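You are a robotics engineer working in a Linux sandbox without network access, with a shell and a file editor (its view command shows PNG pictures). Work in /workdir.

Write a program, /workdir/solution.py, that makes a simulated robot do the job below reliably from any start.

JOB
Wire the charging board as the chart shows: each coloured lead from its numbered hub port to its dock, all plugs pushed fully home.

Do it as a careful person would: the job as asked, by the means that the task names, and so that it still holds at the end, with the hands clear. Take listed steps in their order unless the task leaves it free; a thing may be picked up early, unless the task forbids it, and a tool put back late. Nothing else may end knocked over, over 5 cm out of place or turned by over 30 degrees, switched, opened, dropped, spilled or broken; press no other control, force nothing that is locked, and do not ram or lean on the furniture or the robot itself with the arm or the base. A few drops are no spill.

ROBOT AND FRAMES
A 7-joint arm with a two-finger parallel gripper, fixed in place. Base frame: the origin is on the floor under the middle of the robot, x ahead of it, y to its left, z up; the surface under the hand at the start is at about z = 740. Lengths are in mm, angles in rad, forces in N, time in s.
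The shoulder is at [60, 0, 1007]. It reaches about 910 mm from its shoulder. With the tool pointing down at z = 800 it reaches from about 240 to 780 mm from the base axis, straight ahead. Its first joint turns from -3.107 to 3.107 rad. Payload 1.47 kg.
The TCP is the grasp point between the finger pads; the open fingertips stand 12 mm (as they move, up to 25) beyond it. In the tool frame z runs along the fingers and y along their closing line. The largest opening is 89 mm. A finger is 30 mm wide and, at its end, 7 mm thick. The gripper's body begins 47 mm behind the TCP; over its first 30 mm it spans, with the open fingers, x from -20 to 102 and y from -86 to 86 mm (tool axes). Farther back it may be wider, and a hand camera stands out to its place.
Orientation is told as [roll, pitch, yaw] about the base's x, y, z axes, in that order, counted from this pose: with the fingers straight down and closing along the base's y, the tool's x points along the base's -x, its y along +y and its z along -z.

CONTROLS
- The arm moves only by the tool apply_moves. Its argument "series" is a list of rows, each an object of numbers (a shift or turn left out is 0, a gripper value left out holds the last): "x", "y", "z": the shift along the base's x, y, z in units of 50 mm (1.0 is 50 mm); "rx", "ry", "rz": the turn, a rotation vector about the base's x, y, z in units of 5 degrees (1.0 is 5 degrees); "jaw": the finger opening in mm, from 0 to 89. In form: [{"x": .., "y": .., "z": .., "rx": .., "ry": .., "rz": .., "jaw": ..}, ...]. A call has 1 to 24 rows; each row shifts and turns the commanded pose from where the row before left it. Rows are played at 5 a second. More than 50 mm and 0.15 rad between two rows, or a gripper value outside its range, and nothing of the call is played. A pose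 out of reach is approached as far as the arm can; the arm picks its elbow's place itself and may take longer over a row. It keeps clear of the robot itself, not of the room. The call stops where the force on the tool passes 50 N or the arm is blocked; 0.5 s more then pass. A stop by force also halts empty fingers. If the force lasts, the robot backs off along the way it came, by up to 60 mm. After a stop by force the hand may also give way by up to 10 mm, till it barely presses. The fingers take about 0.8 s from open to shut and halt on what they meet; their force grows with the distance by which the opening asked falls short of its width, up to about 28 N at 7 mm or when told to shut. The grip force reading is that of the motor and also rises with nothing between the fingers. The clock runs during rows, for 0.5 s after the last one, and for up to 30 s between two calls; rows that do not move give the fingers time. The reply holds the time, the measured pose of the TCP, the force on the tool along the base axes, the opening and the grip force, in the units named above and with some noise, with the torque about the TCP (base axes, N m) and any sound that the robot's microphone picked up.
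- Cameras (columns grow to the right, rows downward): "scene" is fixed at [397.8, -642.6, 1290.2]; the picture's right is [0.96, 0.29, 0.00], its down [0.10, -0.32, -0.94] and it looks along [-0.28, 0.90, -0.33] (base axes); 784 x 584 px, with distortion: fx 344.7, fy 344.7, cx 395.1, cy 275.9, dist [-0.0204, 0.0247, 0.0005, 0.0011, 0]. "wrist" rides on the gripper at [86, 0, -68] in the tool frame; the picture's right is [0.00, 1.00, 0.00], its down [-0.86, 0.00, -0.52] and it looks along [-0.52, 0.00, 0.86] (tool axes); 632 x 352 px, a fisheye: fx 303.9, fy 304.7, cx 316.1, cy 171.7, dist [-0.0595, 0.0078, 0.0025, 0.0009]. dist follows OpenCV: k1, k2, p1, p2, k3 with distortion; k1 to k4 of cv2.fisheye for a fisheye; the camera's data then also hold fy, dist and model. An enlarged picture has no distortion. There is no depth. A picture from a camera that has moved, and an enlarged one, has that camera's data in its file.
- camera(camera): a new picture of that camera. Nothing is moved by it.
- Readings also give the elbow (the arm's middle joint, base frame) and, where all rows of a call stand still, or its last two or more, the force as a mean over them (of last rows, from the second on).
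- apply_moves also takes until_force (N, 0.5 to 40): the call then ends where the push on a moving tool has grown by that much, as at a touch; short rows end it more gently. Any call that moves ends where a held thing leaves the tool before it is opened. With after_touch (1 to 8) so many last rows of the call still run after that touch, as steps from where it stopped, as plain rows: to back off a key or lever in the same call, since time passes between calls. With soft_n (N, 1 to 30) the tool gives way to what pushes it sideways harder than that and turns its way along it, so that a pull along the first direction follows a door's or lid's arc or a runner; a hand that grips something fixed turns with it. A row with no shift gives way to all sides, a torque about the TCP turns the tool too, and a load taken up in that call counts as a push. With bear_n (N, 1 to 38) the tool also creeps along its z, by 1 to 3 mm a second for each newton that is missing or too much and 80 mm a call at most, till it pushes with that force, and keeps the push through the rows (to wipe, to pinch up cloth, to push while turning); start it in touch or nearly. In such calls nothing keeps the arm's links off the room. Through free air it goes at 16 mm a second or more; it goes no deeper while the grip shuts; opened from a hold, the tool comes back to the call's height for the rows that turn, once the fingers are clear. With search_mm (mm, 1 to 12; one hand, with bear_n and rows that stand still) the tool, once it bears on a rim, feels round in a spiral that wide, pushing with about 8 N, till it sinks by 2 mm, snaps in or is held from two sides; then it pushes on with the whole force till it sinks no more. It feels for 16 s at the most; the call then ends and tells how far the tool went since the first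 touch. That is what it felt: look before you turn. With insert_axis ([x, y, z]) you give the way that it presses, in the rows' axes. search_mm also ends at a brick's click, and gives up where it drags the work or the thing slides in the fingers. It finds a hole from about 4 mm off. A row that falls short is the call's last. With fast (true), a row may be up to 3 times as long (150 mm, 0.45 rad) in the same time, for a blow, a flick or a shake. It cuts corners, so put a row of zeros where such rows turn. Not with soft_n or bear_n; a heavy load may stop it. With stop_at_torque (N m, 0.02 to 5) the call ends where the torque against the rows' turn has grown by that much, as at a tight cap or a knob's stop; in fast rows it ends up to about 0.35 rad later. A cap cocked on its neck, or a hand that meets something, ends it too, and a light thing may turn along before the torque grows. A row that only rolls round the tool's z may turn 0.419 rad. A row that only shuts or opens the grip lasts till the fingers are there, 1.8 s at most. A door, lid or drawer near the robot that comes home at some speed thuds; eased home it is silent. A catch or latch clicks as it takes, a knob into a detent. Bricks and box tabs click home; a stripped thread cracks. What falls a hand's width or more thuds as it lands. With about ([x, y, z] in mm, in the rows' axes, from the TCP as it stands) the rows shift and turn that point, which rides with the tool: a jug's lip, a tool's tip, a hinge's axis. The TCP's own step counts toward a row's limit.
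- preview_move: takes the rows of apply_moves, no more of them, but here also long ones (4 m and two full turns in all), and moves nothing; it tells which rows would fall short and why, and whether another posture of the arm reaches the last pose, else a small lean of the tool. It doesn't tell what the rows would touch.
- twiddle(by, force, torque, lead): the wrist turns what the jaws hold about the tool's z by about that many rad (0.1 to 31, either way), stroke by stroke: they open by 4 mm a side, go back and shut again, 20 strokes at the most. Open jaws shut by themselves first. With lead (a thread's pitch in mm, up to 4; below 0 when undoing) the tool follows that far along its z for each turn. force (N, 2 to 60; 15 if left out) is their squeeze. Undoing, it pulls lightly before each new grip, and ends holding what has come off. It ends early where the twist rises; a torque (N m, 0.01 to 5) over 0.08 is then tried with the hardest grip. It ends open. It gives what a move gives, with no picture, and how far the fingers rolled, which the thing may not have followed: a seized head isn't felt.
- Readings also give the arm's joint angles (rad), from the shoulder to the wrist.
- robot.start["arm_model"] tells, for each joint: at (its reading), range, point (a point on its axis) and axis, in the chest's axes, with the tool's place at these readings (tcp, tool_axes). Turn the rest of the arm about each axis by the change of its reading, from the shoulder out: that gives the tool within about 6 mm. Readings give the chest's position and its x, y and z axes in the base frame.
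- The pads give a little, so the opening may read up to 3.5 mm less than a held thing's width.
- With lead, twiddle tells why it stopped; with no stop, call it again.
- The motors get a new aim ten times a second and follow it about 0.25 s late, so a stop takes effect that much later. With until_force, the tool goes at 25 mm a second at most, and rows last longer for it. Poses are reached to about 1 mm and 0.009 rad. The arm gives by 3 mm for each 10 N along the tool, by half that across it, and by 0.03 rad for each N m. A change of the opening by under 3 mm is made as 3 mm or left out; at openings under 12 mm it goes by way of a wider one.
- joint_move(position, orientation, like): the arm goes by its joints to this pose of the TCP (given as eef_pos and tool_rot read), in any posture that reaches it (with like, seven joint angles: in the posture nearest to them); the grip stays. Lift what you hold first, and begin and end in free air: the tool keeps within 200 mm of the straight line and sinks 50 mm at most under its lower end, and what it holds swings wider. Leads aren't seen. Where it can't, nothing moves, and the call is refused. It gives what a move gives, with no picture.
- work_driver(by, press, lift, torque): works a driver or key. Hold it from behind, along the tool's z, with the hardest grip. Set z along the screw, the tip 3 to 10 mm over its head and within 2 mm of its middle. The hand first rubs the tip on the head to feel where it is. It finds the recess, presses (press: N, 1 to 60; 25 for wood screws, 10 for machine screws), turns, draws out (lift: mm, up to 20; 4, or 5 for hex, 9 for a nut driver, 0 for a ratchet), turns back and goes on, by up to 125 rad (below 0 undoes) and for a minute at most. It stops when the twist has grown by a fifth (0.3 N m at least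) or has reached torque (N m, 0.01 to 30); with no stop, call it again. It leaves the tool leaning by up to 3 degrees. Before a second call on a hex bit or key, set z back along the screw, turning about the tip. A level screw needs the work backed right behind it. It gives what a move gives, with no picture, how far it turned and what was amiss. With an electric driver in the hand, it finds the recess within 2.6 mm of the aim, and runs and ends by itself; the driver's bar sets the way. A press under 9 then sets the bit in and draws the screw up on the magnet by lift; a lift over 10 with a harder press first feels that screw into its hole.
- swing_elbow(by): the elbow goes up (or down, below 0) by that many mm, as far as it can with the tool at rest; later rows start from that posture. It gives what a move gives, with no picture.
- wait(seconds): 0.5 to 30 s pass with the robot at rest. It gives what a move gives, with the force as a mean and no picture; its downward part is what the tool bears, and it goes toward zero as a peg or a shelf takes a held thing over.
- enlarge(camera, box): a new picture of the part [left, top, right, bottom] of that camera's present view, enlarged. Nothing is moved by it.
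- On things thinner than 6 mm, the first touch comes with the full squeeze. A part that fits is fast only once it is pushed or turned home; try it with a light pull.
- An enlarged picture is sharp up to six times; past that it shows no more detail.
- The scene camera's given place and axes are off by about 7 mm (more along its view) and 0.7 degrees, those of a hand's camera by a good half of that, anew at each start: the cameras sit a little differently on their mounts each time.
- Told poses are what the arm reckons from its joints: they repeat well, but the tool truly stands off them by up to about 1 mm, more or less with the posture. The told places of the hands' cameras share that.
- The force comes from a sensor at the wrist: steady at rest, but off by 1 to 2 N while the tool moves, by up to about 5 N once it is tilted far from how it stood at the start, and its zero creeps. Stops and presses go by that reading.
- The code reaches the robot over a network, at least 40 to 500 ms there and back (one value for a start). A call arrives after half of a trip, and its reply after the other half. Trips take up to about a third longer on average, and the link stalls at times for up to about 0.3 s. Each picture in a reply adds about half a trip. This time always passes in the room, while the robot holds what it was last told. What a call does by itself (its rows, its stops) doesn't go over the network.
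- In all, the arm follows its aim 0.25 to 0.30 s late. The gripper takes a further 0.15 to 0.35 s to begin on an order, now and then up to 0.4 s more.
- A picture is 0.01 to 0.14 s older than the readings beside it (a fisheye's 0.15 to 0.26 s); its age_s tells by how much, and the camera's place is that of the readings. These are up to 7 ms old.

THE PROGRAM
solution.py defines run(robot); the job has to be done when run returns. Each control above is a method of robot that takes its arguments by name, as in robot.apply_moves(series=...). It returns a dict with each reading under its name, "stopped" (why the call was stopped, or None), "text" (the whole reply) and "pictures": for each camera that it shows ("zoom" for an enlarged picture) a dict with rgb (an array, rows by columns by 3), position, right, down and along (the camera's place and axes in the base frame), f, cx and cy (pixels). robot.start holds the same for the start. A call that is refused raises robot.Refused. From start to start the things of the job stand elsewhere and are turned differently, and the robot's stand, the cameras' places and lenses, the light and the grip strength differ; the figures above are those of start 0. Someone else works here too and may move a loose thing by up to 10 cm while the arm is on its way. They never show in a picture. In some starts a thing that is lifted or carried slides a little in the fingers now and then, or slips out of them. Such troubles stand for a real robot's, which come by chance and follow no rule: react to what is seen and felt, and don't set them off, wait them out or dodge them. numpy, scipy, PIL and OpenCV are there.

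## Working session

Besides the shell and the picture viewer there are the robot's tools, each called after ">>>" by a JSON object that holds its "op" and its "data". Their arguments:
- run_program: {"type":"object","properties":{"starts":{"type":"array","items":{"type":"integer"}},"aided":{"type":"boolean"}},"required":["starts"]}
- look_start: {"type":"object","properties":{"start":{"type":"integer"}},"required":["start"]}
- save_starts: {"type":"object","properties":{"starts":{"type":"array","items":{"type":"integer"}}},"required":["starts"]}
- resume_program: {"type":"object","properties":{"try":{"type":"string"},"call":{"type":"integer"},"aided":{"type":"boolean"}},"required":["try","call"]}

Start 0 reads:
clock: 0.0
eef_pos: [239.4, 344.5, 1112.0]
tool_rot: [0.0, 0.0, 0.0]
force: [0.0, 0.0, 0.0]
torque: [0.0, 0.0, 0.0]
grip_width: 88.8
finger_force: 0.2
joint angles: [1.087, -0.291, 0.002, 1.925, 0.0, 1.508, -2.053]
elbow: [44.1, -29.9, 1303.1]
chest position: [-0.0, -0.1, 1007.0]
chest axes: [[1.0, 0.0004, 0.0], [-0.0004, 1.0, 0.0], [0.0, 0.0, 1.0]]
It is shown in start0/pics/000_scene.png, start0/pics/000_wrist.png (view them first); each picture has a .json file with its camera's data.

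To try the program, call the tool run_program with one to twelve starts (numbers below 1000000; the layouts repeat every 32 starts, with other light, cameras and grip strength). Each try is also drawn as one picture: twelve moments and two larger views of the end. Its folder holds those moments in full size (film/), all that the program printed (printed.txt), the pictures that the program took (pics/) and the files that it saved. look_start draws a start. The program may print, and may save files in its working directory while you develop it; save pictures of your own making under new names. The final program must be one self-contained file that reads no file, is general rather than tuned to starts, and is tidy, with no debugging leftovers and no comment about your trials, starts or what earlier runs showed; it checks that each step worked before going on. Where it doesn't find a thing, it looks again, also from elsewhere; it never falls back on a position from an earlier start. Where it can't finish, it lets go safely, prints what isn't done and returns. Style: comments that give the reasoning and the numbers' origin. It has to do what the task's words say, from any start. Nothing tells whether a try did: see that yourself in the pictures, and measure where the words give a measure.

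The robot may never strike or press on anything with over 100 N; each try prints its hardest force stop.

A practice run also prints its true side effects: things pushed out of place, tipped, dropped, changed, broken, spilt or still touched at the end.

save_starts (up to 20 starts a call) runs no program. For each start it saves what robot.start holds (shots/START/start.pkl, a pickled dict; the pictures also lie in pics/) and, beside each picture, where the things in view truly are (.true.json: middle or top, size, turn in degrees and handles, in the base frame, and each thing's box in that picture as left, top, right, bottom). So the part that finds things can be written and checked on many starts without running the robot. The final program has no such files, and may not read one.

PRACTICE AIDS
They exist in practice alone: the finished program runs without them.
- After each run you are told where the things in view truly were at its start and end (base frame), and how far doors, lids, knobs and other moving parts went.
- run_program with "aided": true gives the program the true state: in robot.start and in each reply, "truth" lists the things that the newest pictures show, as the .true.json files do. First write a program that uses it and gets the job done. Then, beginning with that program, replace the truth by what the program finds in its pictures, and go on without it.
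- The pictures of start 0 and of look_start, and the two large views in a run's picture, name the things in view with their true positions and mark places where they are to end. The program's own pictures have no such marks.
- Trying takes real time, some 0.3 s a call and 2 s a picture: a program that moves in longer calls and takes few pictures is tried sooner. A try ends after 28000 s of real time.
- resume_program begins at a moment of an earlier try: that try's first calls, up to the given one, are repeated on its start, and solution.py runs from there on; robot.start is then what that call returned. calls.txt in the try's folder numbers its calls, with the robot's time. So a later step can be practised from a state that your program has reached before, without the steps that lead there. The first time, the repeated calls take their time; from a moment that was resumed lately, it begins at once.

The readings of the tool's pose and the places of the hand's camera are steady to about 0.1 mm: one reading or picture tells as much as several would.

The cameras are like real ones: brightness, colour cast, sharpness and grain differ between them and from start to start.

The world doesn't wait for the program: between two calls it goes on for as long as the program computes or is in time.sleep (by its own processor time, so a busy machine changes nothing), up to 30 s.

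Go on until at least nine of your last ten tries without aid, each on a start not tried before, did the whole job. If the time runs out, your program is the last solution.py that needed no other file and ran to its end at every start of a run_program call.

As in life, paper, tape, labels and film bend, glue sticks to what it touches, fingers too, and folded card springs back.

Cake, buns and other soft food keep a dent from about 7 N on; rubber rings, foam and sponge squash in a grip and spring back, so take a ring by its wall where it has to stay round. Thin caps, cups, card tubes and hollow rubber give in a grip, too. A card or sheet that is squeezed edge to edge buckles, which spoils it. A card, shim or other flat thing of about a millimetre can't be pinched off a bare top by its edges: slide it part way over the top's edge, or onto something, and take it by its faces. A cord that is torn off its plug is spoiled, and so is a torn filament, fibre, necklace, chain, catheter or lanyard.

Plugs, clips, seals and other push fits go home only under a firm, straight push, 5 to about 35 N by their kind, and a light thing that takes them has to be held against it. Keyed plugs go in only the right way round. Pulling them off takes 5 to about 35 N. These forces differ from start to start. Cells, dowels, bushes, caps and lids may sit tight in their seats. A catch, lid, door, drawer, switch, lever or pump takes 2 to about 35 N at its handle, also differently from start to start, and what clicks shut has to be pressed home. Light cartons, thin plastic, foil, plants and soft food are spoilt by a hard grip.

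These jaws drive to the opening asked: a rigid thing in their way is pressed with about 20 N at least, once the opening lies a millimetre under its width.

```bash
cd /workdir; ls -laR . | head -50; cat start0/pics/*.json; nproc; python3 -c "import cv2, scipy, numpy; print(cv2.__version__, scipy.__version__, numpy.__version__)"
```

```text
.:
total 16
drwxr-xr-x  4 agent agent 4096 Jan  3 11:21 .
drwxr-xr-x 22 root  root  4096 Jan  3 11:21 ..
drwxr-xr-x  2 agent agent 4096 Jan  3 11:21 pics
drwxr-xr-x  3 agent agent 4096 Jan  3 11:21 start0

./pics:
total 8
drwxr-xr-x 2 agent agent 4096 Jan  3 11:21 .
drwxr-xr-x 4 agent agent 4096 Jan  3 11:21 ..

./start0:
total 12
drwxr-xr-x 3 agent agent 4096 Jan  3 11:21 .
drwxr-xr-x 4 agent agent 4096 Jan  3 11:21 ..
drwxr-xr-x 2 agent agent 4096 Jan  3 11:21 pics

./start0/pics:
total 872
drwxr-xr-x 2 agent agent   4096 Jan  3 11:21 .
drwxr-xr-x 3 agent agent   4096 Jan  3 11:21 ..
-rw-r--r-- 1 agent agent    273 Jan  1  1970 000_scene.json
-rw-r--r-- 1 agent agent 544305 Jan  1  1970 000_scene.png
-rw-r--r-- 1 agent agent    267 Jan  1  1970 000_wrist.json
-rw-r--r-- 1 agent agent 328412 Jan  1  1970 000_wrist.png
{"position": [397.8, -642.6, 1290.2], "right": [0.956, 0.2933, 0.0], "down": [0.0973, -0.3171, -0.9434], "along": [-0.2767, 0.9019, -0.3317], "f": 344.7, "cx": 395.1, "cy": 275.9, "fy": 344.7, "dist": [-0.0204, 0.0247, 0.0005, 0.0011, 0], "model": "radial", "age_s": 0.044}{"position": [153.7, 344.0, 1179.8], "right": [-0.0015, 1.0, 0.0009], "down": [0.856, 0.0009, 0.5168], "along": [0.5168, 0.0015, -0.856], "f": 303.9, "cx": 316.1, "cy": 171.7, "fy": 304.7, "dist": [-0.0595, 0.0078, 0.0025, 0.0009], "model": "fisheye", "age_s": 0.202}2
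4.12.0 1.16.1 2.3.5
```

View /workdir/start0/pics/000_scene.png

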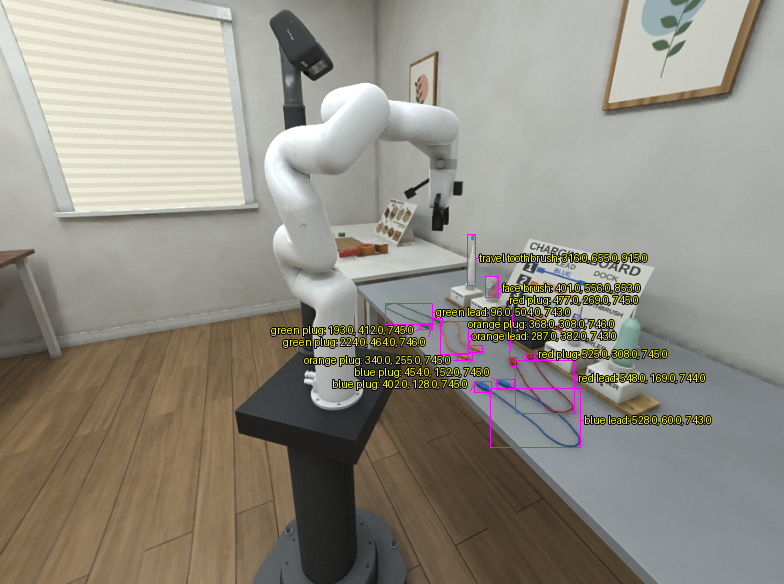

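View /workdir/start0/pics/000_wrist.png

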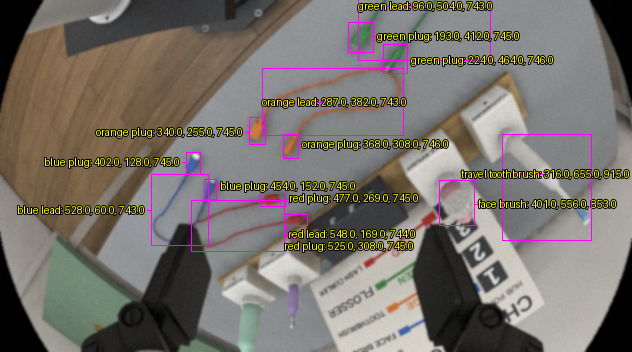

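>>> {"op": "save_starts", "data": {"starts": [0,1,2,3,4,5,6,7,8,9,10,11,12,13,14,15]}}

```text
shots/0: start.pkl, pics/000_scene.true.json, pics/000_wrist.true.json
shots/1: start.pkl, pics/000_scene.true.json, pics/000_wrist.true.json
shots/2: start.pkl, pics/000_scene.true.json, pics/000_wrist.true.json
shots/3: start.pkl, pics/000_scene.true.json, pics/000_wrist.true.json
shots/4: start.pkl, pics/000_scene.true.json, pics/000_wrist.true.json
shots/5: start.pkl, pics/000_scene.true.json, pics/000_wrist.true.json
shots/6: start.pkl, pics/000_scene.true.json, pics/000_wrist.true.json
shots/7: start.pkl, pics/000_scene.true.json, pics/000_wrist.true.json
shots/8: start.pkl, pics/000_scene.true.json, pics/000_wrist.true.json
shots/9: start.pkl, pics/000_scene.true.json, pics/000_wrist.true.json
shots/10: start.pkl, pics/000_scene.true.json, pics/000_wrist.true.json
shots/11: start.pkl, pics/000_scene.true.json, pics/000_wrist.true.json
shots/12: start.pkl, pics/000_scene.true.json, pics/000_wrist.true.json
shots/13: start.pkl, pics/000_scene.true.json, pics/000_wrist.true.json
shots/14: start.pkl, pics/000_scene.true.json, pics/000_wrist.true.json
shots/15: start.pkl, pics/000_scene.true.json, pics/000_wrist.true.json
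```

>>> {"op": "look_start", "data": {"start": 1}}

```text
clock: 0.0
eef_pos: [-50.1, 443.8, 1027.6]
tool_rot: [0.0, 0.0, 0.0]
force: [0.0, 0.0, 0.0]
torque: [0.0, 0.0, 0.0]
grip_width: 88.9
finger_force: 0.1
joint angles: [1.792, -0.073, 0.021, 1.946, 0.002, 1.267, -1.328]
elbow: [52.1, 30.1, 1302.9]
chest position: [-0.0, 0.1, 1006.9]
chest axes: [[1.0, -0.0001, 0.0], [0.0001, 1.0, 0.0], [0.0, 0.0, 1.0]]
pictures: runs/002_start1/pics/000_scene.png, runs/002_start1/pics/000_wrist.png
```

>>> {"op": "save_starts", "data": {"starts": [16,17,18,19,20,21,22,23,24,25,26,27,28,29,30,31]}}

```text
shots/16: start.pkl, pics/000_scene.true.json, pics/000_wrist.true.json
shots/17: start.pkl, pics/000_scene.true.json, pics/000_wrist.true.json
shots/18: start.pkl, pics/000_scene.true.json, pics/000_wrist.true.json
shots/19: start.pkl, pics/000_scene.true.json, pics/000_wrist.true.json
shots/20: start.pkl, pics/000_scene.true.json, pics/000_wrist.true.json
shots/21: start.pkl, pics/000_scene.true.json, pics/000_wrist.true.json
shots/22: start.pkl, pics/000_scene.true.json, pics/000_wrist.true.json
shots/23: start.pkl, pics/000_scene.true.json, pics/000_wrist.true.json
shots/24: start.pkl, pics/000_scene.true.json, pics/000_wrist.true.json
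shots/25: start.pkl, pics/000_scene.true.json, pics/000_wrist.true.json
shots/26: start.pkl, pics/000_scene.true.json, pics/000_wrist.true.json
shots/27: start.pkl, pics/000_scene.true.json, pics/000_wrist.true.json
shots/28: start.pkl, pics/000_scene.true.json, pics/000_wrist.true.json
shots/29: start.pkl, pics/000_scene.true.json, pics/000_wrist.true.json
shots/30: start.pkl, pics/000_scene.true.json, pics/000_wrist.true.json
shots/31: start.pkl, pics/000_scene.true.json, pics/000_wrist.true.json
```

```bash
cd /workdir; ls -R shots/0; python3 -m json.tool shots/0/pics/000_wrist.true.json | tr -d '\n ' ; echo; cat shots/0/pics/000_scene.true.json; python3 -c "
import pickle
d=pickle.load(open('shots/0/start.pkl','rb'))
for k,v in d.items():
    if k=='pictures':
        for c,p in v.items(): print(c,{a:(b if a!='rgb' else b.shape) for a,b in p.items()})
    else: print(k,v)
"
```

```text
shots/0:
pics
start.pkl

shots/0/pics:
000_scene.json
000_scene.png
000_scene.true.json
000_wrist.json
000_wrist.png
000_wrist.true.json
{"time_s":0.0,"things":[{"name":"bluelead","centre":[528.0,60.0,743.0],"corners":[[603.0,14.0,742.0],[472.0,142.0,746.0],[419.0,116.0,745.0],[577.0,-15.0,742.0]],"top_z":747.0,"box":[151,174,208,245]},{"name":"blueplug","centre":[402.0,128.0,745.0],"size":[17.0,10.0,47.0],"yaw":54.0,"tilt":90,"foot_top_z":[740.0,750.0],"box":[186,152,200,174]},{"name":"blueplug","centre":[454.0,152.0,745.0],"size":[13.0,10.0,44.0],"yaw":61.0,"tilt":88,"foot_top_z":[740.0,751.0],"box":[204,179,216,199]},{"name":"orangelead","centre":[287.0,382.0,743.0],"corners":[[286.0,474.0,742.0],[247.0,458.0,742.0],[321.0,265.0,745.0],[349.0,318.0,746.0]],"top_z":746.0,"box":[262,68,403,135]},{"name":"orangeplug","centre":[340.0,255.0,745.0],"size":[17.0,10.0,47.0],"yaw":-118.0,"tilt":90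,"foot_top_z":[740.0,750.0],"box":[249,117,265,144]},{"name":"orangeplug","centre":[368.0,308.0,746.0],"size":[12.0,12.0,48.0],"yaw":-118.0,"tilt":90,"foot_top_z":[740.0,752.0],"box":[283,134,298,158]},{"name":"greenlead","centre":[96.0,504.0,743.0],"corners":[[205.0,475.0,746.0],[33.0,569.0,742.0],[8.0,529.0,742.0],[174.0,423.0,745.0]],"top_z":746.0,"box":[358,-80,490,60]},{"name":"greenplug","centre":[193.0,412.0,745.0],"size":[17.0,10.0,47.0],"yaw":-121.0,"tilt":90,"foot_top_z":[740.0,750.0],"box":[348,22,373,52]},{"name":"greenplug","centre":[224.0,464.0,746.0],"size":[12.0,12.0,48.0],"yaw":-121.0,"tilt":90,"foot_top_z":[740.0,752.0],"box":[383,44,407,73]},{"name":"redlead","centre":[548.0,169.0,744.0],"corners":[[531.0,289.0,745.0],[483.0,249.0,745.0],[563.0,80.0,747.0],[604.0,103.0,748.0]],"top_z":749.0,"box":[191,200,284,251]},{"name":"redplug","centre":[477.0,269.0,745.0],"size":[17.0,10.0,47.0],"yaw":18.0,"tilt":90,"foot_top_z":[740.0,750.0],"box":[260,193,285,206]},{"name":"redplug","centre":[525.0,308.0,745.0],"size":[13.0,10.0,44.0],"yaw":18.0,"tilt":90,"foot_top_z":[740.0,750.0],"box":[284,214,307,225]},{"name":"facebrush","centre":[401.0,556.0,853.0],"size":[42.0,41.0,93.0],"yaw":-48.0,"tilt":0,"foot_top_z":[806.0,899.0],"box":[439,180,474,225]},{"name":"traveltoothbrush","centre":[316.0,655.0,915.0],"size":[26.0,26.0,218.0],"yaw":-48.0,"tilt":0,"foot_top_z":[806.0,1024.0],"box":[502,134,591,240]}]}
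{"time_s": 0.0, "things": [{"name": "blue lead", "centre": [528.0, 60.0, 743.0], "corners": [[603.0, 14.0, 742.0], [472.0, 142.0, 746.0], [419.0, 116.0, 745.0], [577.0, -15.0, 742.0]], "top_z": 747.0, "box": [490, 388, 580, 447]}, {"name": "blue plug", "centre": [402.0, 128.0, 745.0], "size": [17.0, 10.0, 47.0], "yaw": 54.0, "tilt": 90, "foot_top_z": [740.0, 750.0], "box": [474, 381, 491, 392]}, {"name": "blue plug", "centre": [454.0, 152.0, 745.0], "size": [13.0, 10.0, 44.0], "yaw": 61.0, "tilt": 88, "foot_top_z": [740.0, 751.0], "box": [496, 379, 514, 389]}, {"name": "orange lead", "centre": [287.0, 382.0, 743.0], "corners": [[286.0, 474.0, 742.0], [247.0, 458.0, 742.0], [321.0, 265.0, 745.0], [349.0, 318.0, 746.0]], "top_z": 746.0, "box": [440, 321, 468, 354]}, {"name": "orange plug", "centre": [340.0, 255.0, 745.0], "size": [17.0, 10.0, 47.0], "yaw": -118.0, "tilt": 90, "foot_top_z": [740.0, 750.0], "box": [457, 353, 472, 360]}, {"name": "orange plug", "centre": [368.0, 308.0, 746.0], "size": [12.0, 12.0, 48.0], "yaw": -118.0, "tilt": 90, "foot_top_z": [740.0, 752.0], "box": [468, 345, 482, 352]}, {"name": "green lead", "centre": [96.0, 504.0, 743.0], "corners": [[205.0, 475.0, 746.0], [33.0, 569.0, 742.0], [8.0, 529.0, 742.0], [174.0, 423.0, 745.0]], "top_z": 746.0, "box": [385, 303, 432, 324]}, {"name": "green plug", "centre": [193.0, 412.0, 745.0], "size": [17.0, 10.0, 47.0], "yaw": -121.0, "tilt": 90, "foot_top_z": [740.0, 750.0], "box": [420, 323, 432, 329]}, {"name": "green plug", "centre": [224.0, 464.0, 746.0], "size": [12.0, 12.0, 48.0], "yaw": -121.0, "tilt": 90, "foot_top_z": [740.0, 752.0], "box": [432, 318, 442, 323]}, {"name": "red lead", "centre": [548.0, 169.0, 744.0], "corners": [[531.0, 289.0, 745.0], [483.0, 249.0, 745.0], [563.0, 80.0, 747.0], [604.0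, 103.0, 748.0]], "top_z": 749.0, "box": [515, 360, 574, 413]}, {"name": "red plug", "centre": [477.0, 269.0, 745.0], "size": [17.0, 10.0, 47.0], "yaw": 18.0, "tilt": 90, "foot_top_z": [740.0, 750.0], "box": [509, 357, 517, 366]}, {"name": "red plug", "centre": [525.0, 308.0, 745.0], "size": [13.0, 10.0, 44.0], "yaw": 18.0, "tilt": 90, "foot_top_z": [740.0, 750.0], "box": [526, 353, 534, 361]}, {"name": "face brush", "centre": [401.0, 556.0, 853.0], "size": [42.0, 41.0, 93.0], "yaw": -48.0, "tilt": 0, "foot_top_z": [806.0, 899.0], "box": [485, 276, 498, 297]}, {"name": "travel toothbrush", "centre": [316.0, 655.0, 915.0], "size": [26.0, 26.0, 218.0], "yaw": -48.0, "tilt": 0, "foot_top_z": [806.0, 1024.0], "box": [467, 234, 475, 285]}]}stopped None
text clock: 0.0
eef_pos: [239.4, 344.5, 1112.0]
tool_rot: [0.0, 0.0, 0.0]
force: [0.0, 0.0, 0.0]
torque: [0.0, 0.0, 0.0]
grip_width: 88.8
finger_force: 0.2
joint angles: [1.087, -0.291, 0.002, 1.925, 0.0, 1.508, -2.053]
elbow: [44.1, -29.9, 1303.1]
chest position: [-0.0, -0.1, 1007.0]
chest axes: [[1.0, 0.0004, 0.0], [-0.0004, 1.0, 0.0], [0.0, 0.0, 1.0]]
clock 0.0
eef_pos [239.4, 344.5, 1112.0]
tool_rot [0.0, 0.0, 0.0]
force [0.0, 0.0, 0.0]
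torque [0.0, 0.0, 0.0]
grip_width 88.8
finger_force 0.2
joint angles [1.087, -0.291, 0.002, 1.925, 0.0, 1.508, -2.053]
elbow [44.1, -29.9, 1303.1]
chest position [-0.0, -0.1, 1007.0]
chest axes [[1.0, 0.0004, 0.0], [-0.0004, 1.0, 0.0], [0.0, 0.0, 1.0]]
scene {'position': array([ 397.8, -642.6, 1290.2]), 'right': array([0.956 , 0.2933, 0.    ]), 'down': array([ 0.0973, -0.3171, -0.9434]), 'along': array([-0.2767,  0.9019, -0.3317]), 'f': 344.7, 'cx': 395.1, 'cy': 275.9, 'fy': 344.7, 'dist': array([-0.0204,  0.0247,  0.0005,  0.0011,  0.    ]), 'model': 'radial', 'age_s': 0.044, 'rgb': (584, 784, 3)}
wrist {'position': array([ 153.7,  344. , 1179.8]), 'right': array([-1.5e-03,  1.0e+00,  9.0e-04]), 'down': array([0.856 , 0.0009, 0.5168]), 'along': array([ 0.5168,  0.0015, -0.856 ]), 'f': 303.9, 'cx': 316.1, 'cy': 171.7, 'fy': 304.7, 'dist': array([-0.0595,  0.0078,  0.0025,  0.0009]), 'model': 'fisheye', 'age_s': 0.202, 'rgb': (352, 632, 3)}
arm_model {'at': [1.08699, -0.29217, 0.00262, 1.92492, 0.00052, 1.50866, -2.05233], 'range': [[-3.05433, 3.05433], [-2.02458, 2.05949], [-3.05433, 3.05433], [-0.05236, 3.15905], [-3.05433, 3.05433], [-1.65806, 3.10669], [-3.05433, 3.05433]], 'point': [[60.0, 0.0, 0.0], [60.0, 0.0, 0.0], [20.8, -74.7, 280.6], [44.0, -30.1, 295.7], [204.4, 277.2, 351.8], [204.4, 277.2, 351.8], [239.6, 344.5, 254.8]], 'axis': [[0.0, 0.0, 1.0], [-0.8853, 0.4651, 0.0], [-0.1339, -0.2549, 0.9576], [-0.8864, 0.4629, -0.0007], [0.462, 0.8847, -0.062], [-0.8864, 0.4629, -0.0001], [0.0002, 0.0, -1.0]], 'slides': [False, False, False, False, False, False, False], 'tcp': [239.7, 344.5, 105.0], 'tool_axes': [[-1.0, -0.0002, -0.0002], [-0.0002, 1.0, 0.0], [0.0002, 0.0, -1.0]]}
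```

View /workdir/runs/002_start1/pics/000_scene.png

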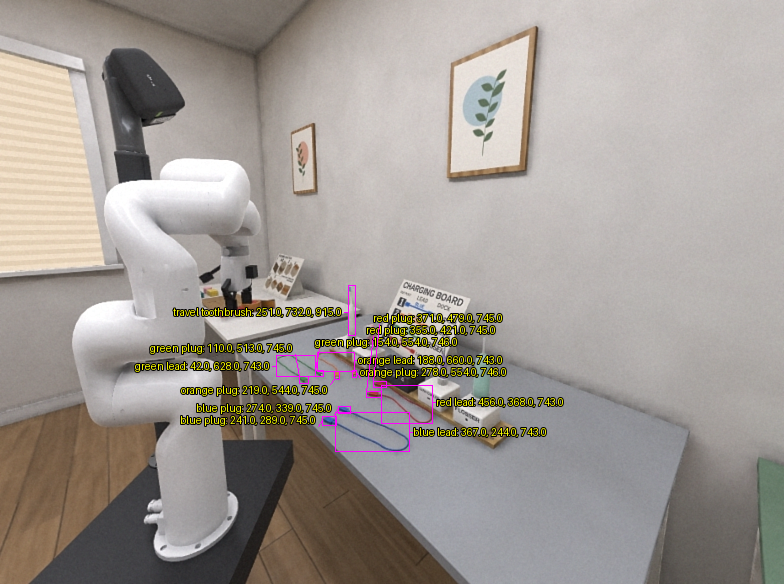

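View /workdir/runs/002_start1/pics/000_wrist.png

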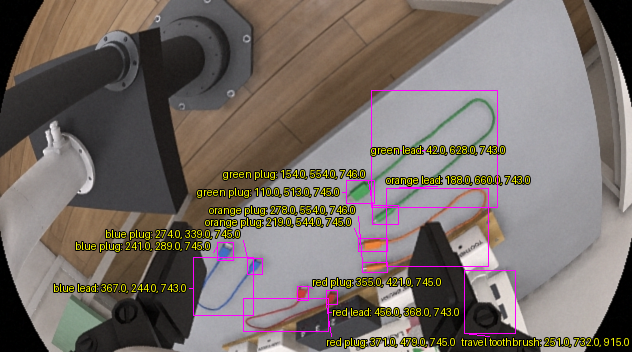

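```bash
cd /workdir; mkdir -p dev; cat > dev/sheet.py <<'E'
import pickle, numpy as np, cv2, json
for cam,(cols,n) in {'wrist':(3,12),'scene':(3,9)}.items():
    ims=[]
    for s in range(32):
        d=pickle.load(open(f'shots/{s}/start.pkl','rb'))
        im=d['pictures'][cam]['rgb'][:,:,::-1].copy()
        if cam=='scene': im=cv2.resize(im,None,fx=.8,fy=.8,interpolation=cv2.INTER_AREA)
        cv2.putText(im,str(s),(5,25),0,.9,(0,255,255),2)
        ims.append(im)
    for k in range(0,32,n):
        c=ims[k:k+n]
        while len(c)%cols: c.append(np.zeros_like(c[0]))
        cv2.imwrite(f'dev/sheet_{cam}_{k//n}.jpg',np.vstack([np.hstack(c[i:i+cols]) for i in range(0,len(c),cols)]))
for s in range(32):
    d=pickle.load(open(f'shots/{s}/start.pkl','rb'))
    T={}
    for cam in('scene','wrist'):
        for t in json.load(open(f'shots/{s}/pics/000_{cam}.true.json'))['things']:
            T[(t['name'],tuple(t['centre']))]=t
    print(s,d['eef_pos'],d['tool_rot'],d['pictures']['scene']['position'],round(d['pictures']['wrist']['f']),d['pictures']['wrist']['rgb'].shape)
    print('   ',[(n[:1]+n.split()[0][1:3],int(c[0]),int(c[1]),int(t['size'][0]),int(t['yaw'])) for (n,c),t in sorted(T.items()) if 'plug' in n])
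    print('   ',[(n,int(c[0]),int(c[1]),int(c[2]),t['size'],t['yaw']) for (n,c),t in sorted(T.items()) if 'plug' not in n and 'lead' not in n])
E
python3 dev/sheet.py
```

```text
0 [239.4, 344.5, 1112.0] [0.0, 0.0, 0.0] [ 397.8 -642.6 1290.2] 304 (352, 632, 3)
    [('blu', 402, 128, 17, 54), ('blu', 454, 152, 13, 61), ('gre', 193, 412, 17, -121), ('gre', 224, 464, 12, -121), ('ora', 340, 255, 17, -118), ('ora', 368, 308, 12, -118), ('red', 477, 269, 17, 18), ('red', 525, 308, 13, 18)]
    [('face brush', 401, 556, 853, [42.0, 41.0, 93.0], -48.0), ('travel toothbrush', 316, 655, 915, [26.0, 26.0, 218.0], -48.0)]
1 [-50.1, 443.8, 1027.6] [0.0, 0.0, 0.0] [ 400.1 -492.  1291.4] 304 (352, 632, 3)
    [('blu', 241, 289, 17, 58), ('blu', 274, 339, 13, 58), ('gre', 110, 513, 17, -136), ('gre', 154, 554, 12, -136), ('ora', 219, 544, 17, -170), ('ora', 278, 554, 12, -170), ('red', 355, 421, 17, 75), ('red', 371, 479, 13, 74)]
    [('travel toothbrush', 251, 732, 915, [26.0, 26.0, 218.0], -49.0)]
2 [361.9, 149.6, 1114.2] [0.0, 0.0, 0.0] [ 401.8 -492.4 1290.7] 304 (352, 632, 3)
    [('blu', 220, 295, 17, 43), ('blu', 265, 335, 13, 43), ('gre', 152, 353, 17, -164), ('gre', 209, 370, 12, -164), ('ora', 271, 418, 17, -106), ('ora', 287, 477, 12, -110), ('red', 353, 349, 17, 28), ('red', 407, 377, 13, 28)]
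    [('lash curler', 543, 366, 864, [20.0, 20.0, 116.0], -48.0), ('water flosser', 629, 269, 907, [42.0, 42.0, 202.0], -48.0)]
3 [173.8, 360.3, 1011.6] [0.0, 0.0, 0.0] [ 220.   498.6 1284.8] 304 (352, 632, 3)
    [('blu', 338, 231, 17, 54), ('blu', 375, 278, 13, 54), ('gre', 120, 491, 17, -146), ('gre', 170, 524, 12, -146), ('ora', 273, 356, 17, -142), ('ora', 321, 392, 12, -142), ('red', 448, 351, 13, 85), ('red', 465, 323, 17, 74)]
    [('face brush', 329, 654, 853, [42.0, 41.0, 93.0], -48.0), ('lash curler', 560, 405, 864, [20.0, 20.0, 116.0], -48.0), ('travel toothbrush', 244, 753, 915, [26.0, 26.0, 218.0], -48.0)]
4 [380.7, 231.0, 1102.4] [0.0, 0.0, 0.0] [ 398.1 -492.8 1289.5] 304 (352, 632, 3)
    [('blu', 369, 298, 17, 38), ('blu', 417, 334, 13, 38), ('gre', 230, 375, 17, -128), ('gre', 267, 422, 12, -128), ('ora', 377, 482, 17, -147), ('ora', 427, 514, 12, -147), ('red', 512, 290, 17, 33), ('red', 562, 321, 13, 33)]
    [('lash curler', 674, 392, 864, [20.0, 20.0, 116.0], -41.0)]
5 [406.6, 345.8, 1077.2] [0.0, 0.0, 0.0] [  53.   496.2 1286.3] 304 (352, 632, 3)
    [('blu', 294, 231, 17, 23), ('blu', 350, 253, 13, 23), ('gre', 169, 314, 17, -131), ('gre', 200, 365, 12, -130), ('ora', 212, 422, 17, -114), ('ora', 247, 465, 12, -114), ('red', 316, 371, 17, 56), ('red', 351, 420, 13, 56)]
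    [('face brush', 237, 645, 853, [42.0, 41.0, 93.0], -43.0), ('lash curler', 488, 416, 864, [20.0, 20.0, 116.0], -43.0), ('water flosser', 583, 327, 907, [42.0, 42.0, 202.0], -43.0), ('wiring chart', 524, 628, 873, [420.0, 193.0, 265.0], -33.0)]
6 [353.4, 400.4, 1119.5] [0.0, 0.0, -0.002] [ 397.1 -638.3 1285.8] 304 (352, 632, 3)
    [('blu', 351, 238, 17, 29), ('blu', 405, 266, 13, 29), ('gre', 231, 342, 17, -145), ('gre', 279, 378, 12, -146), ('ora', 386, 390, 17, -108), ('ora', 405, 446, 12, -109), ('red', 546, 221, 17, 20), ('red', 603, 240, 13, 20)]
    [('face brush', 459, 538, 853, [42.0, 41.0, 93.0], -50.0), ('lash curler', 681, 280, 864, [20.0, 20.0, 116.0], -50.0), ('travel toothbrush', 378, 639, 915, [26.0, 26.0, 218.0], -50.0)]
7 [426.8, 321.3, 1016.7] [0.0, 0.0, 0.0] [  50.5  644.5 1286.8] 304 (352, 632, 3)
    [('blu', 265, 322, 17, 51), ('blu', 304, 368, 13, 51), ('gre', 181, 419, 17, -119), ('gre', 211, 471, 12, -119), ('ora', 318, 415, 17, -125), ('ora', 353, 464, 12, -125), ('red', 414, 339, 17, 73), ('red', 433, 396, 13, 72)]
    [('face brush', 357, 594, 853, [42.0, 41.0, 93.0], -49.0), ('lash curler', 583, 340, 864, [20.0, 20.0, 116.0], -49.0), ('travel toothbrush', 274, 694, 915, [26.0, 26.0, 218.0], -49.0), ('water flosser', 668, 242, 907, [42.0, 42.0, 202.0], -49.0)]
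8 [-27.4, 359.7, 1059.6] [-0.002, 0.0, -0.002] [  50.6  645.7 1285.9] 304 (352, 632, 3)
    [('blu', 315, 190, 17, 30), ('blu', 367, 219, 13, 30), ('gre', 122, 387, 17, -115), ('gre', 147, 440, 12, -115), ('ora', 311, 410, 17, -145), ('ora', 360, 444, 12, -145), ('red', 364, 369, 17, 31), ('red', 416, 399, 13, 31)]
    []
9 [24.3, 481.2, 1060.6] [0.0, 0.0, 0.0] [ 397.7 -493.7 1288.1] 304 (352, 632, 3)
    [('blu', 366, 153, 17, 53), ('blu', 403, 201, 13, 53), ('gre', 214, 325, 17, -115), ('gre', 240, 379, 12, -115), ('ora', 247, 469, 17, -124), ('ora', 281, 519, 12, -124), ('red', 357, 284, 17, 70), ('red', 379, 340, 13, 70)]
    [('face brush', 297, 610, 853, [42.0, 41.0, 93.0], -47.0), ('travel toothbrush', 211, 707, 915, [26.0, 26.0, 218.0], -47.0)]
10 [419.3, 118.5, 1037.0] [0.0, 0.0, 0.0] [ 219.9 -492.3 1290.1] 304 (352, 632, 3)
    [('blu', 393, 215, 17, 41), ('blu', 443, 244, 13, 36), ('gre', 330, 336, 17, -115), ('gre', 356, 390, 12, -115), ('ora', 279, 462, 17, -125), ('ora', 314, 510, 12, -125), ('red', 447, 314, 17, 35), ('red', 496, 349, 13, 29)]
    [('lash curler', 581, 396, 864, [20.0, 20.0, 116.0], -43.0), ('water flosser', 676, 307, 907, [42.0, 42.0, 202.0], -43.0)]
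11 [409.6, 215.7, 1058.9] [-0.002, 0.0, 0.0] [ 220.3 -493.6 1287.8] 304 (352, 632, 3)
    [('blu', 502, 162, 17, 65), ('blu', 529, 216, 13, 65), ('gre', 301, 365, 17, -155), ('gre', 355, 391, 12, -155), ('ora', 476, 317, 17, -159), ('ora', 533, 337, 12, -159), ('red', 602, 200, 17, 44), ('red', 647, 238, 13, 42)]
    [('face brush', 516, 551, 853, [42.0, 41.0, 93.0], -49.0), ('lash curler', 742, 298, 864, [20.0, 20.0, 116.0], -49.0)]
12 [15.7, 523.3, 1110.4] [-0.002, 0.0, -0.002] [ 397.4  646.7 1445.9] 304 (352, 632, 3)
    [('blu', 217, 306, 17, 36), ('blu', 267, 340, 13, 36), ('gre', 133, 380, 17, -101), ('gre', 144, 438, 12, -101), ('ora', 223, 386, 17, -133), ('ora', 264, 430, 12, -133), ('red', 412, 284, 17, 47), ('red', 454, 327, 13, 47)]
    [('face brush', 266, 625, 853, [42.0, 41.0, 93.0], -44.0), ('travel toothbrush', 175, 718, 915, [26.0, 26.0, 218.0], -44.0)]
13 [386.3, 109.6, 1063.3] [0.0, 0.0, 0.0] [  54.   497.9 1446.1] 304 (352, 632, 3)
    [('blu', 379, 144, 17, 72), ('blu', 399, 200, 13, 72), ('gre', 283, 278, 17, -122), ('gre', 315, 328, 12, -122), ('ora', 373, 338, 17, -140), ('ora', 419, 377, 12, -140), ('red', 478, 252, 17, 65), ('red', 504, 306, 13, 65)]
    [('lash curler', 614, 320, 864, [20.0, 20.0, 116.0], -46.0), ('water flosser', 705, 227, 907, [42.0, 42.0, 202.0], -46.0)]
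14 [234.6, 436.4, 1081.5] [-0.002, 0.0, 0.002] [ 399.2  645.2 1286.3] 304 (352, 632, 3)
    [('blu', 274, 318, 17, 27), ('blu', 328, 344, 13, 27), ('gre', 245, 474, 17, -143), ('gre', 293, 509, 12, -143), ('ora', 353, 391, 17, -128), ('ora', 391, 438, 12, -128), ('red', 399, 334, 17, 22), ('red', 455, 355, 13, 22)]
    [('face brush', 397, 627, 853, [42.0, 41.0, 93.0], -50.0), ('travel toothbrush', 316, 728, 915, [26.0, 26.0, 218.0], -50.0)]
15 [34.2, 358.6, 1051.5] [0.002, 0.0, 0.002] [ 401.1 -642.  1291.2] 304 (352, 632, 3)
    [('blu', 396, 164, 17, 45), ('blu', 439, 206, 13, 45), ('gre', 203, 342, 17, -142), ('gre', 250, 378, 12, -142), ('ora', 344, 301, 17, -99), ('ora', 354, 360, 12, -99), ('red', 546, 227, 17, 62), ('red', 576, 280, 13, 62)]
    [('travel toothbrush', 289, 662, 915, [26.0, 26.0, 218.0], -43.0)]
16 [456.4, -76.4, 1043.8] [0.0, 0.0, 0.0] [ 220.9 -494.3 1447.1] 304 (352, 632, 3)
    [('blu', 390, 134, 17, 15), ('blu', 448, 148, 13, 15), ('gre', 338, 246, 17, -167), ('gre', 396, 260, 12, -167), ('ora', 340, 397, 17, -156), ('ora', 395, 422, 12, -156), ('red', 513, 217, 17, 64), ('red', 541, 271, 13, 64)]
    [('lash curler', 645, 283, 864, [20.0, 20.0, 116.0], -47.0), ('water flosser', 734, 189, 907, [42.0, 42.0, 202.0], -47.0)]
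17 [379.6, 95.4, 1119.9] [0.0, 0.0, 0.0] [  55.1  498.9 1446.6] 304 (352, 632, 3)
    [('blu', 365, 224, 17, 3), ('blu', 425, 226, 13, 3), ('gre', 241, 335, 17, -109), ('gre', 260, 390, 12, -109), ('ora', 455, 293, 17, -166), ('ora', 514, 306, 12, -166), ('red', 519, 214, 17, 28), ('red', 573, 241, 13, 28)]
    [('lash curler', 673, 228, 864, [20.0, 20.0, 116.0], -52.0)]
18 [449.6, 110.3, 1033.7] [0.0, 0.0, 0.0] [  50.6  497.4 1445.2] 304 (352, 632, 3)
    [('blu', 405, 235, 17, 35), ('blu', 455, 268, 13, 35), ('gre', 288, 383, 17, -135), ('gre', 331, 425, 12, -135), ('ora', 234, 586, 17, -164), ('ora', 291, 603, 12, -164), ('red', 382, 427, 17, 55), ('red', 418, 476, 13, 55)]
    [('lash curler', 595, 433, 864, [20.0, 20.0, 116.0], -43.0), ('water flosser', 690, 345, 907, [42.0, 42.0, 202.0], -43.0)]
19 [82.5, 514.2, 1092.4] [-0.002, 0.0, 0.0] [ 398.3 -492.8 1289.3] 304 (352, 632, 3)
    [('blu', 560, 217, 17, 31), ('blu', 613, 247, 13, 31), ('gre', 323, 351, 17, -115), ('gre', 349, 405, 12, -115), ('ora', 444, 439, 17, -110), ('ora', 465, 495, 12, -110), ('red', 459, 291, 17, 53), ('red', 496, 338, 13, 53)]
    [('face brush', 447, 620, 853, [42.0, 41.0, 93.0], -45.0), ('travel toothbrush', 357, 715, 915, [26.0, 26.0, 218.0], -45.0)]
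20 [387.9, 366.7, 1064.0] [-0.002, 0.0, 0.002] [  54.2  501.1 1286. ] 304 (352, 632, 3)
    [('blu', 445, 258, 17, 52), ('blu', 483, 305, 13, 52), ('gre', 148, 453, 17, -161), ('gre', 205, 472, 12, -161), ('ora', 239, 547, 17, -163), ('ora', 296, 564, 12, -163), ('red', 296, 336, 17, 39), ('red', 343, 373, 13, 39)]
    [('face brush', 318, 658, 853, [42.0, 41.0, 93.0], -44.0), ('lash curler', 563, 423, 864, [20.0, 20.0, 116.0], -44.0), ('water flosser', 657, 332, 907, [42.0, 42.0, 202.0], -44.0)]
21 [302.5, 356.0, 1057.0] [0.002, 0.0, 0.002] [  54.2  499.9 1285.9] 304 (352, 632, 3)
    [('blu', 264, 228, 17, 60), ('blu', 294, 279, 13, 53), ('gre', 154, 355, 17, -133), ('gre', 195, 399, 12, -133), ('ora', 233, 430, 17, -166), ('ora', 291, 445, 12, -166), ('red', 274, 355, 17, 30), ('red', 327, 382, 13, 28)]
    [('face brush', 316, 612, 853, [42.0, 41.0, 93.0], -50.0), ('lash curler', 536, 353, 864, [20.0, 20.0, 116.0], -50.0), ('travel toothbrush', 235, 714, 915, [26.0, 26.0, 218.0], -50.0), ('water flosser', 619, 253, 907, [42.0, 42.0, 202.0], -50.0)]
22 [380.3, 48.5, 1087.9] [0.0, 0.0, 0.0] [  52.   644.8 1286.9] 304 (352, 632, 3)
    [('blu', 510, 175, 17, 34), ('blu', 560, 208, 13, 34), ('gre', 208, 408, 17, -162), ('gre', 265, 426, 12, -162), ('ora', 417, 420, 17, -128), ('ora', 454, 467, 12, -128), ('red', 533, 278, 17, 26), ('red', 588, 303, 13, 26)]
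    []
23 [472.3, 64.7, 1094.3] [0.0, 0.0, 0.001] [  53.8  497.6 1446. ] 304 (352, 632, 3)
    [('blu', 278, 279, 17, 28), ('blu', 331, 306, 13, 28), ('gre', 142, 412, 17, -170), ('gre', 200, 424, 12, -170), ('ora', 237, 576, 17, -126), ('ora', 273, 591, 12, -133), ('red', 298, 422, 17, 53), ('red', 335, 469, 13, 53)]
    [('lash curler', 551, 419, 864, [20.0, 20.0, 116.0], -44.0), ('water flosser', 645, 329, 907, [42.0, 42.0, 202.0], -44.0)]
24 [105.1, 422.0, 1077.6] [0.0, 0.0, 0.0] [ 397.4  500.  1445.1] 304 (352, 632, 3)
    [('blu', 298, 215, 17, 65), ('blu', 325, 269, 13, 65), ('gre', 208, 281, 17, -92), ('gre', 210, 340, 12, -92), ('ora', 212, 460, 17, -113), ('ora', 236, 515, 12, -113), ('red', 293, 334, 17, 16), ('red', 351, 349, 13, 16)]
    [('face brush', 225, 628, 853, [42.0, 41.0, 93.0], -39.0), ('lash curler', 491, 416, 864, [20.0, 20.0, 116.0], -39.0), ('travel toothbrush', 126, 713, 915, [26.0, 26.0, 218.0], -39.0)]
25 [60.7, 522.3, 1102.4] [0.0, 0.0, 0.0] [ 400.3 -642.8 1288.9] 304 (352, 632, 3)
    [('blu', 412, 91, 17, 37), ('blu', 461, 126, 13, 37), ('gre', 324, 218, 17, -132), ('gre', 361, 263, 12, -134), ('ora', 391, 367, 17, -88), ('ora', 396, 395, 12, -97), ('red', 475, 244, 17, 50), ('red', 515, 289, 13, 50)]
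    [('face brush', 354, 532, 853, [42.0, 41.0, 93.0], -42.0), ('travel toothbrush', 260, 623, 915, [26.0, 26.0, 218.0], -42.0)]
26 [354.5, 297.8, 1101.7] [0.0, 0.0, 0.0] [ 396.5 -494.3 1448.2] 304 (352, 632, 3)
    [('blu', 236, 334, 17, 67), ('blu', 260, 389, 13, 67), ('gre', 108, 516, 17, -133), ('gre', 149, 560, 12, -133), ('ora', 244, 479, 17, -149), ('ora', 295, 509, 12, -149), ('red', 445, 341, 17, 43), ('red', 489, 381, 13, 43)]
    [('lash curler', 543, 441, 864, [20.0, 20.0, 116.0], -44.0), ('water flosser', 636, 350, 907, [42.0, 42.0, 202.0], -44.0)]
27 [417.0, 88.1, 1096.0] [0.002, -0.003, 0.0] [ 224.2  646.4 1446.9] 304 (352, 632, 3)
    [('blu', 472, 38, 17, 27), ('blu', 526, 64, 13, 27), ('gre', 333, 159, 17, -131), ('gre', 372, 205, 12, -131), ('ora', 431, 276, 17, -129), ('ora', 470, 322, 12, -129), ('red', 493, 168, 17, 68), ('red', 517, 223, 13, 68)]
    [('lash curler', 682, 212, 864, [20.0, 20.0, 116.0], -52.0), ('water flosser', 762, 110, 907, [42.0, 42.0, 202.0], -52.0)]
28 [228.2, 398.4, 1072.7] [0.0, -0.002, -0.002] [ 400.6 -642.1 1451.1] 304 (352, 632, 3)
    [('blu', 396, 230, 17, 78), ('blu', 422, 269, 13, 78), ('gre', 87, 478, 17, -115), ('gre', 112, 533, 12, -115), ('ora', 272, 402, 17, -106), ('ora', 288, 460, 12, -106), ('red', 375, 353, 17, 63), ('red', 399, 408, 13, 63)]
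    [('face brush', 270, 686, 853, [42.0, 41.0, 93.0], -42.0), ('lash curler', 525, 462, 864, [20.0, 20.0, 116.0], -42.0), ('travel toothbrush', 175, 775, 915, [26.0, 26.0, 218.0], -42.0), ('water flosser', 622, 375, 907, [42.0, 42.0, 202.0], -42.0)]
29 [394.9, 295.1, 1072.5] [0.0, 0.0, 0.0] [ 399.3  646.1 1445.7] 304 (352, 632, 3)
    [('blu', 386, 253, 17, 58), ('blu', 420, 303, 13, 58), ('gre', 123, 456, 17, -93), ('gre', 127, 515, 12, -93), ('ora', 255, 417, 17, -105), ('ora', 271, 475, 12, -105), ('red', 357, 455, 17, 29), ('red', 410, 483, 13, 29)]
    [('lash curler', 528, 490, 864, [20.0, 20.0, 116.0], -39.0), ('water flosser', 629, 409, 907, [42.0, 42.0, 202.0], -39.0)]
30 [357.2, -9.2, 1112.1] [0.0, 0.0, 0.0] [  52.  -643.3 1288.6] 304 (352, 632, 3)
    [('blu', 505, 142, 17, 50), ('blu', 545, 187, 13, 50), ('gre', 400, 220, 17, -128), ('gre', 438, 267, 12, -128), ('ora', 478, 339, 17, -153), ('ora', 532, 365, 12, -153), ('red', 571, 273, 17, 51), ('red', 610, 319, 13, 51)]
    []
31 [453.7, 281.5, 1022.9] [0.0, 0.0, 0.0] [  51.2  498.4 1444.9] 304 (352, 632, 3)
    [('blu', 336, 261, 17, 45), ('blu', 379, 303, 13, 45), ('gre', 197, 436, 17, -145), ('gre', 246, 471, 12, -145), ('ora', 193, 534, 17, -161), ('ora', 249, 553, 12, -161), ('red', 295, 381, 17, 15), ('red', 354, 395, 13, 15)]
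    [('lash curler', 528, 475, 864, [20.0, 20.0, 116.0], -41.0), ('water flosser', 626, 389, 907, [42.0, 42.0, 202.0], -41.0)]
```

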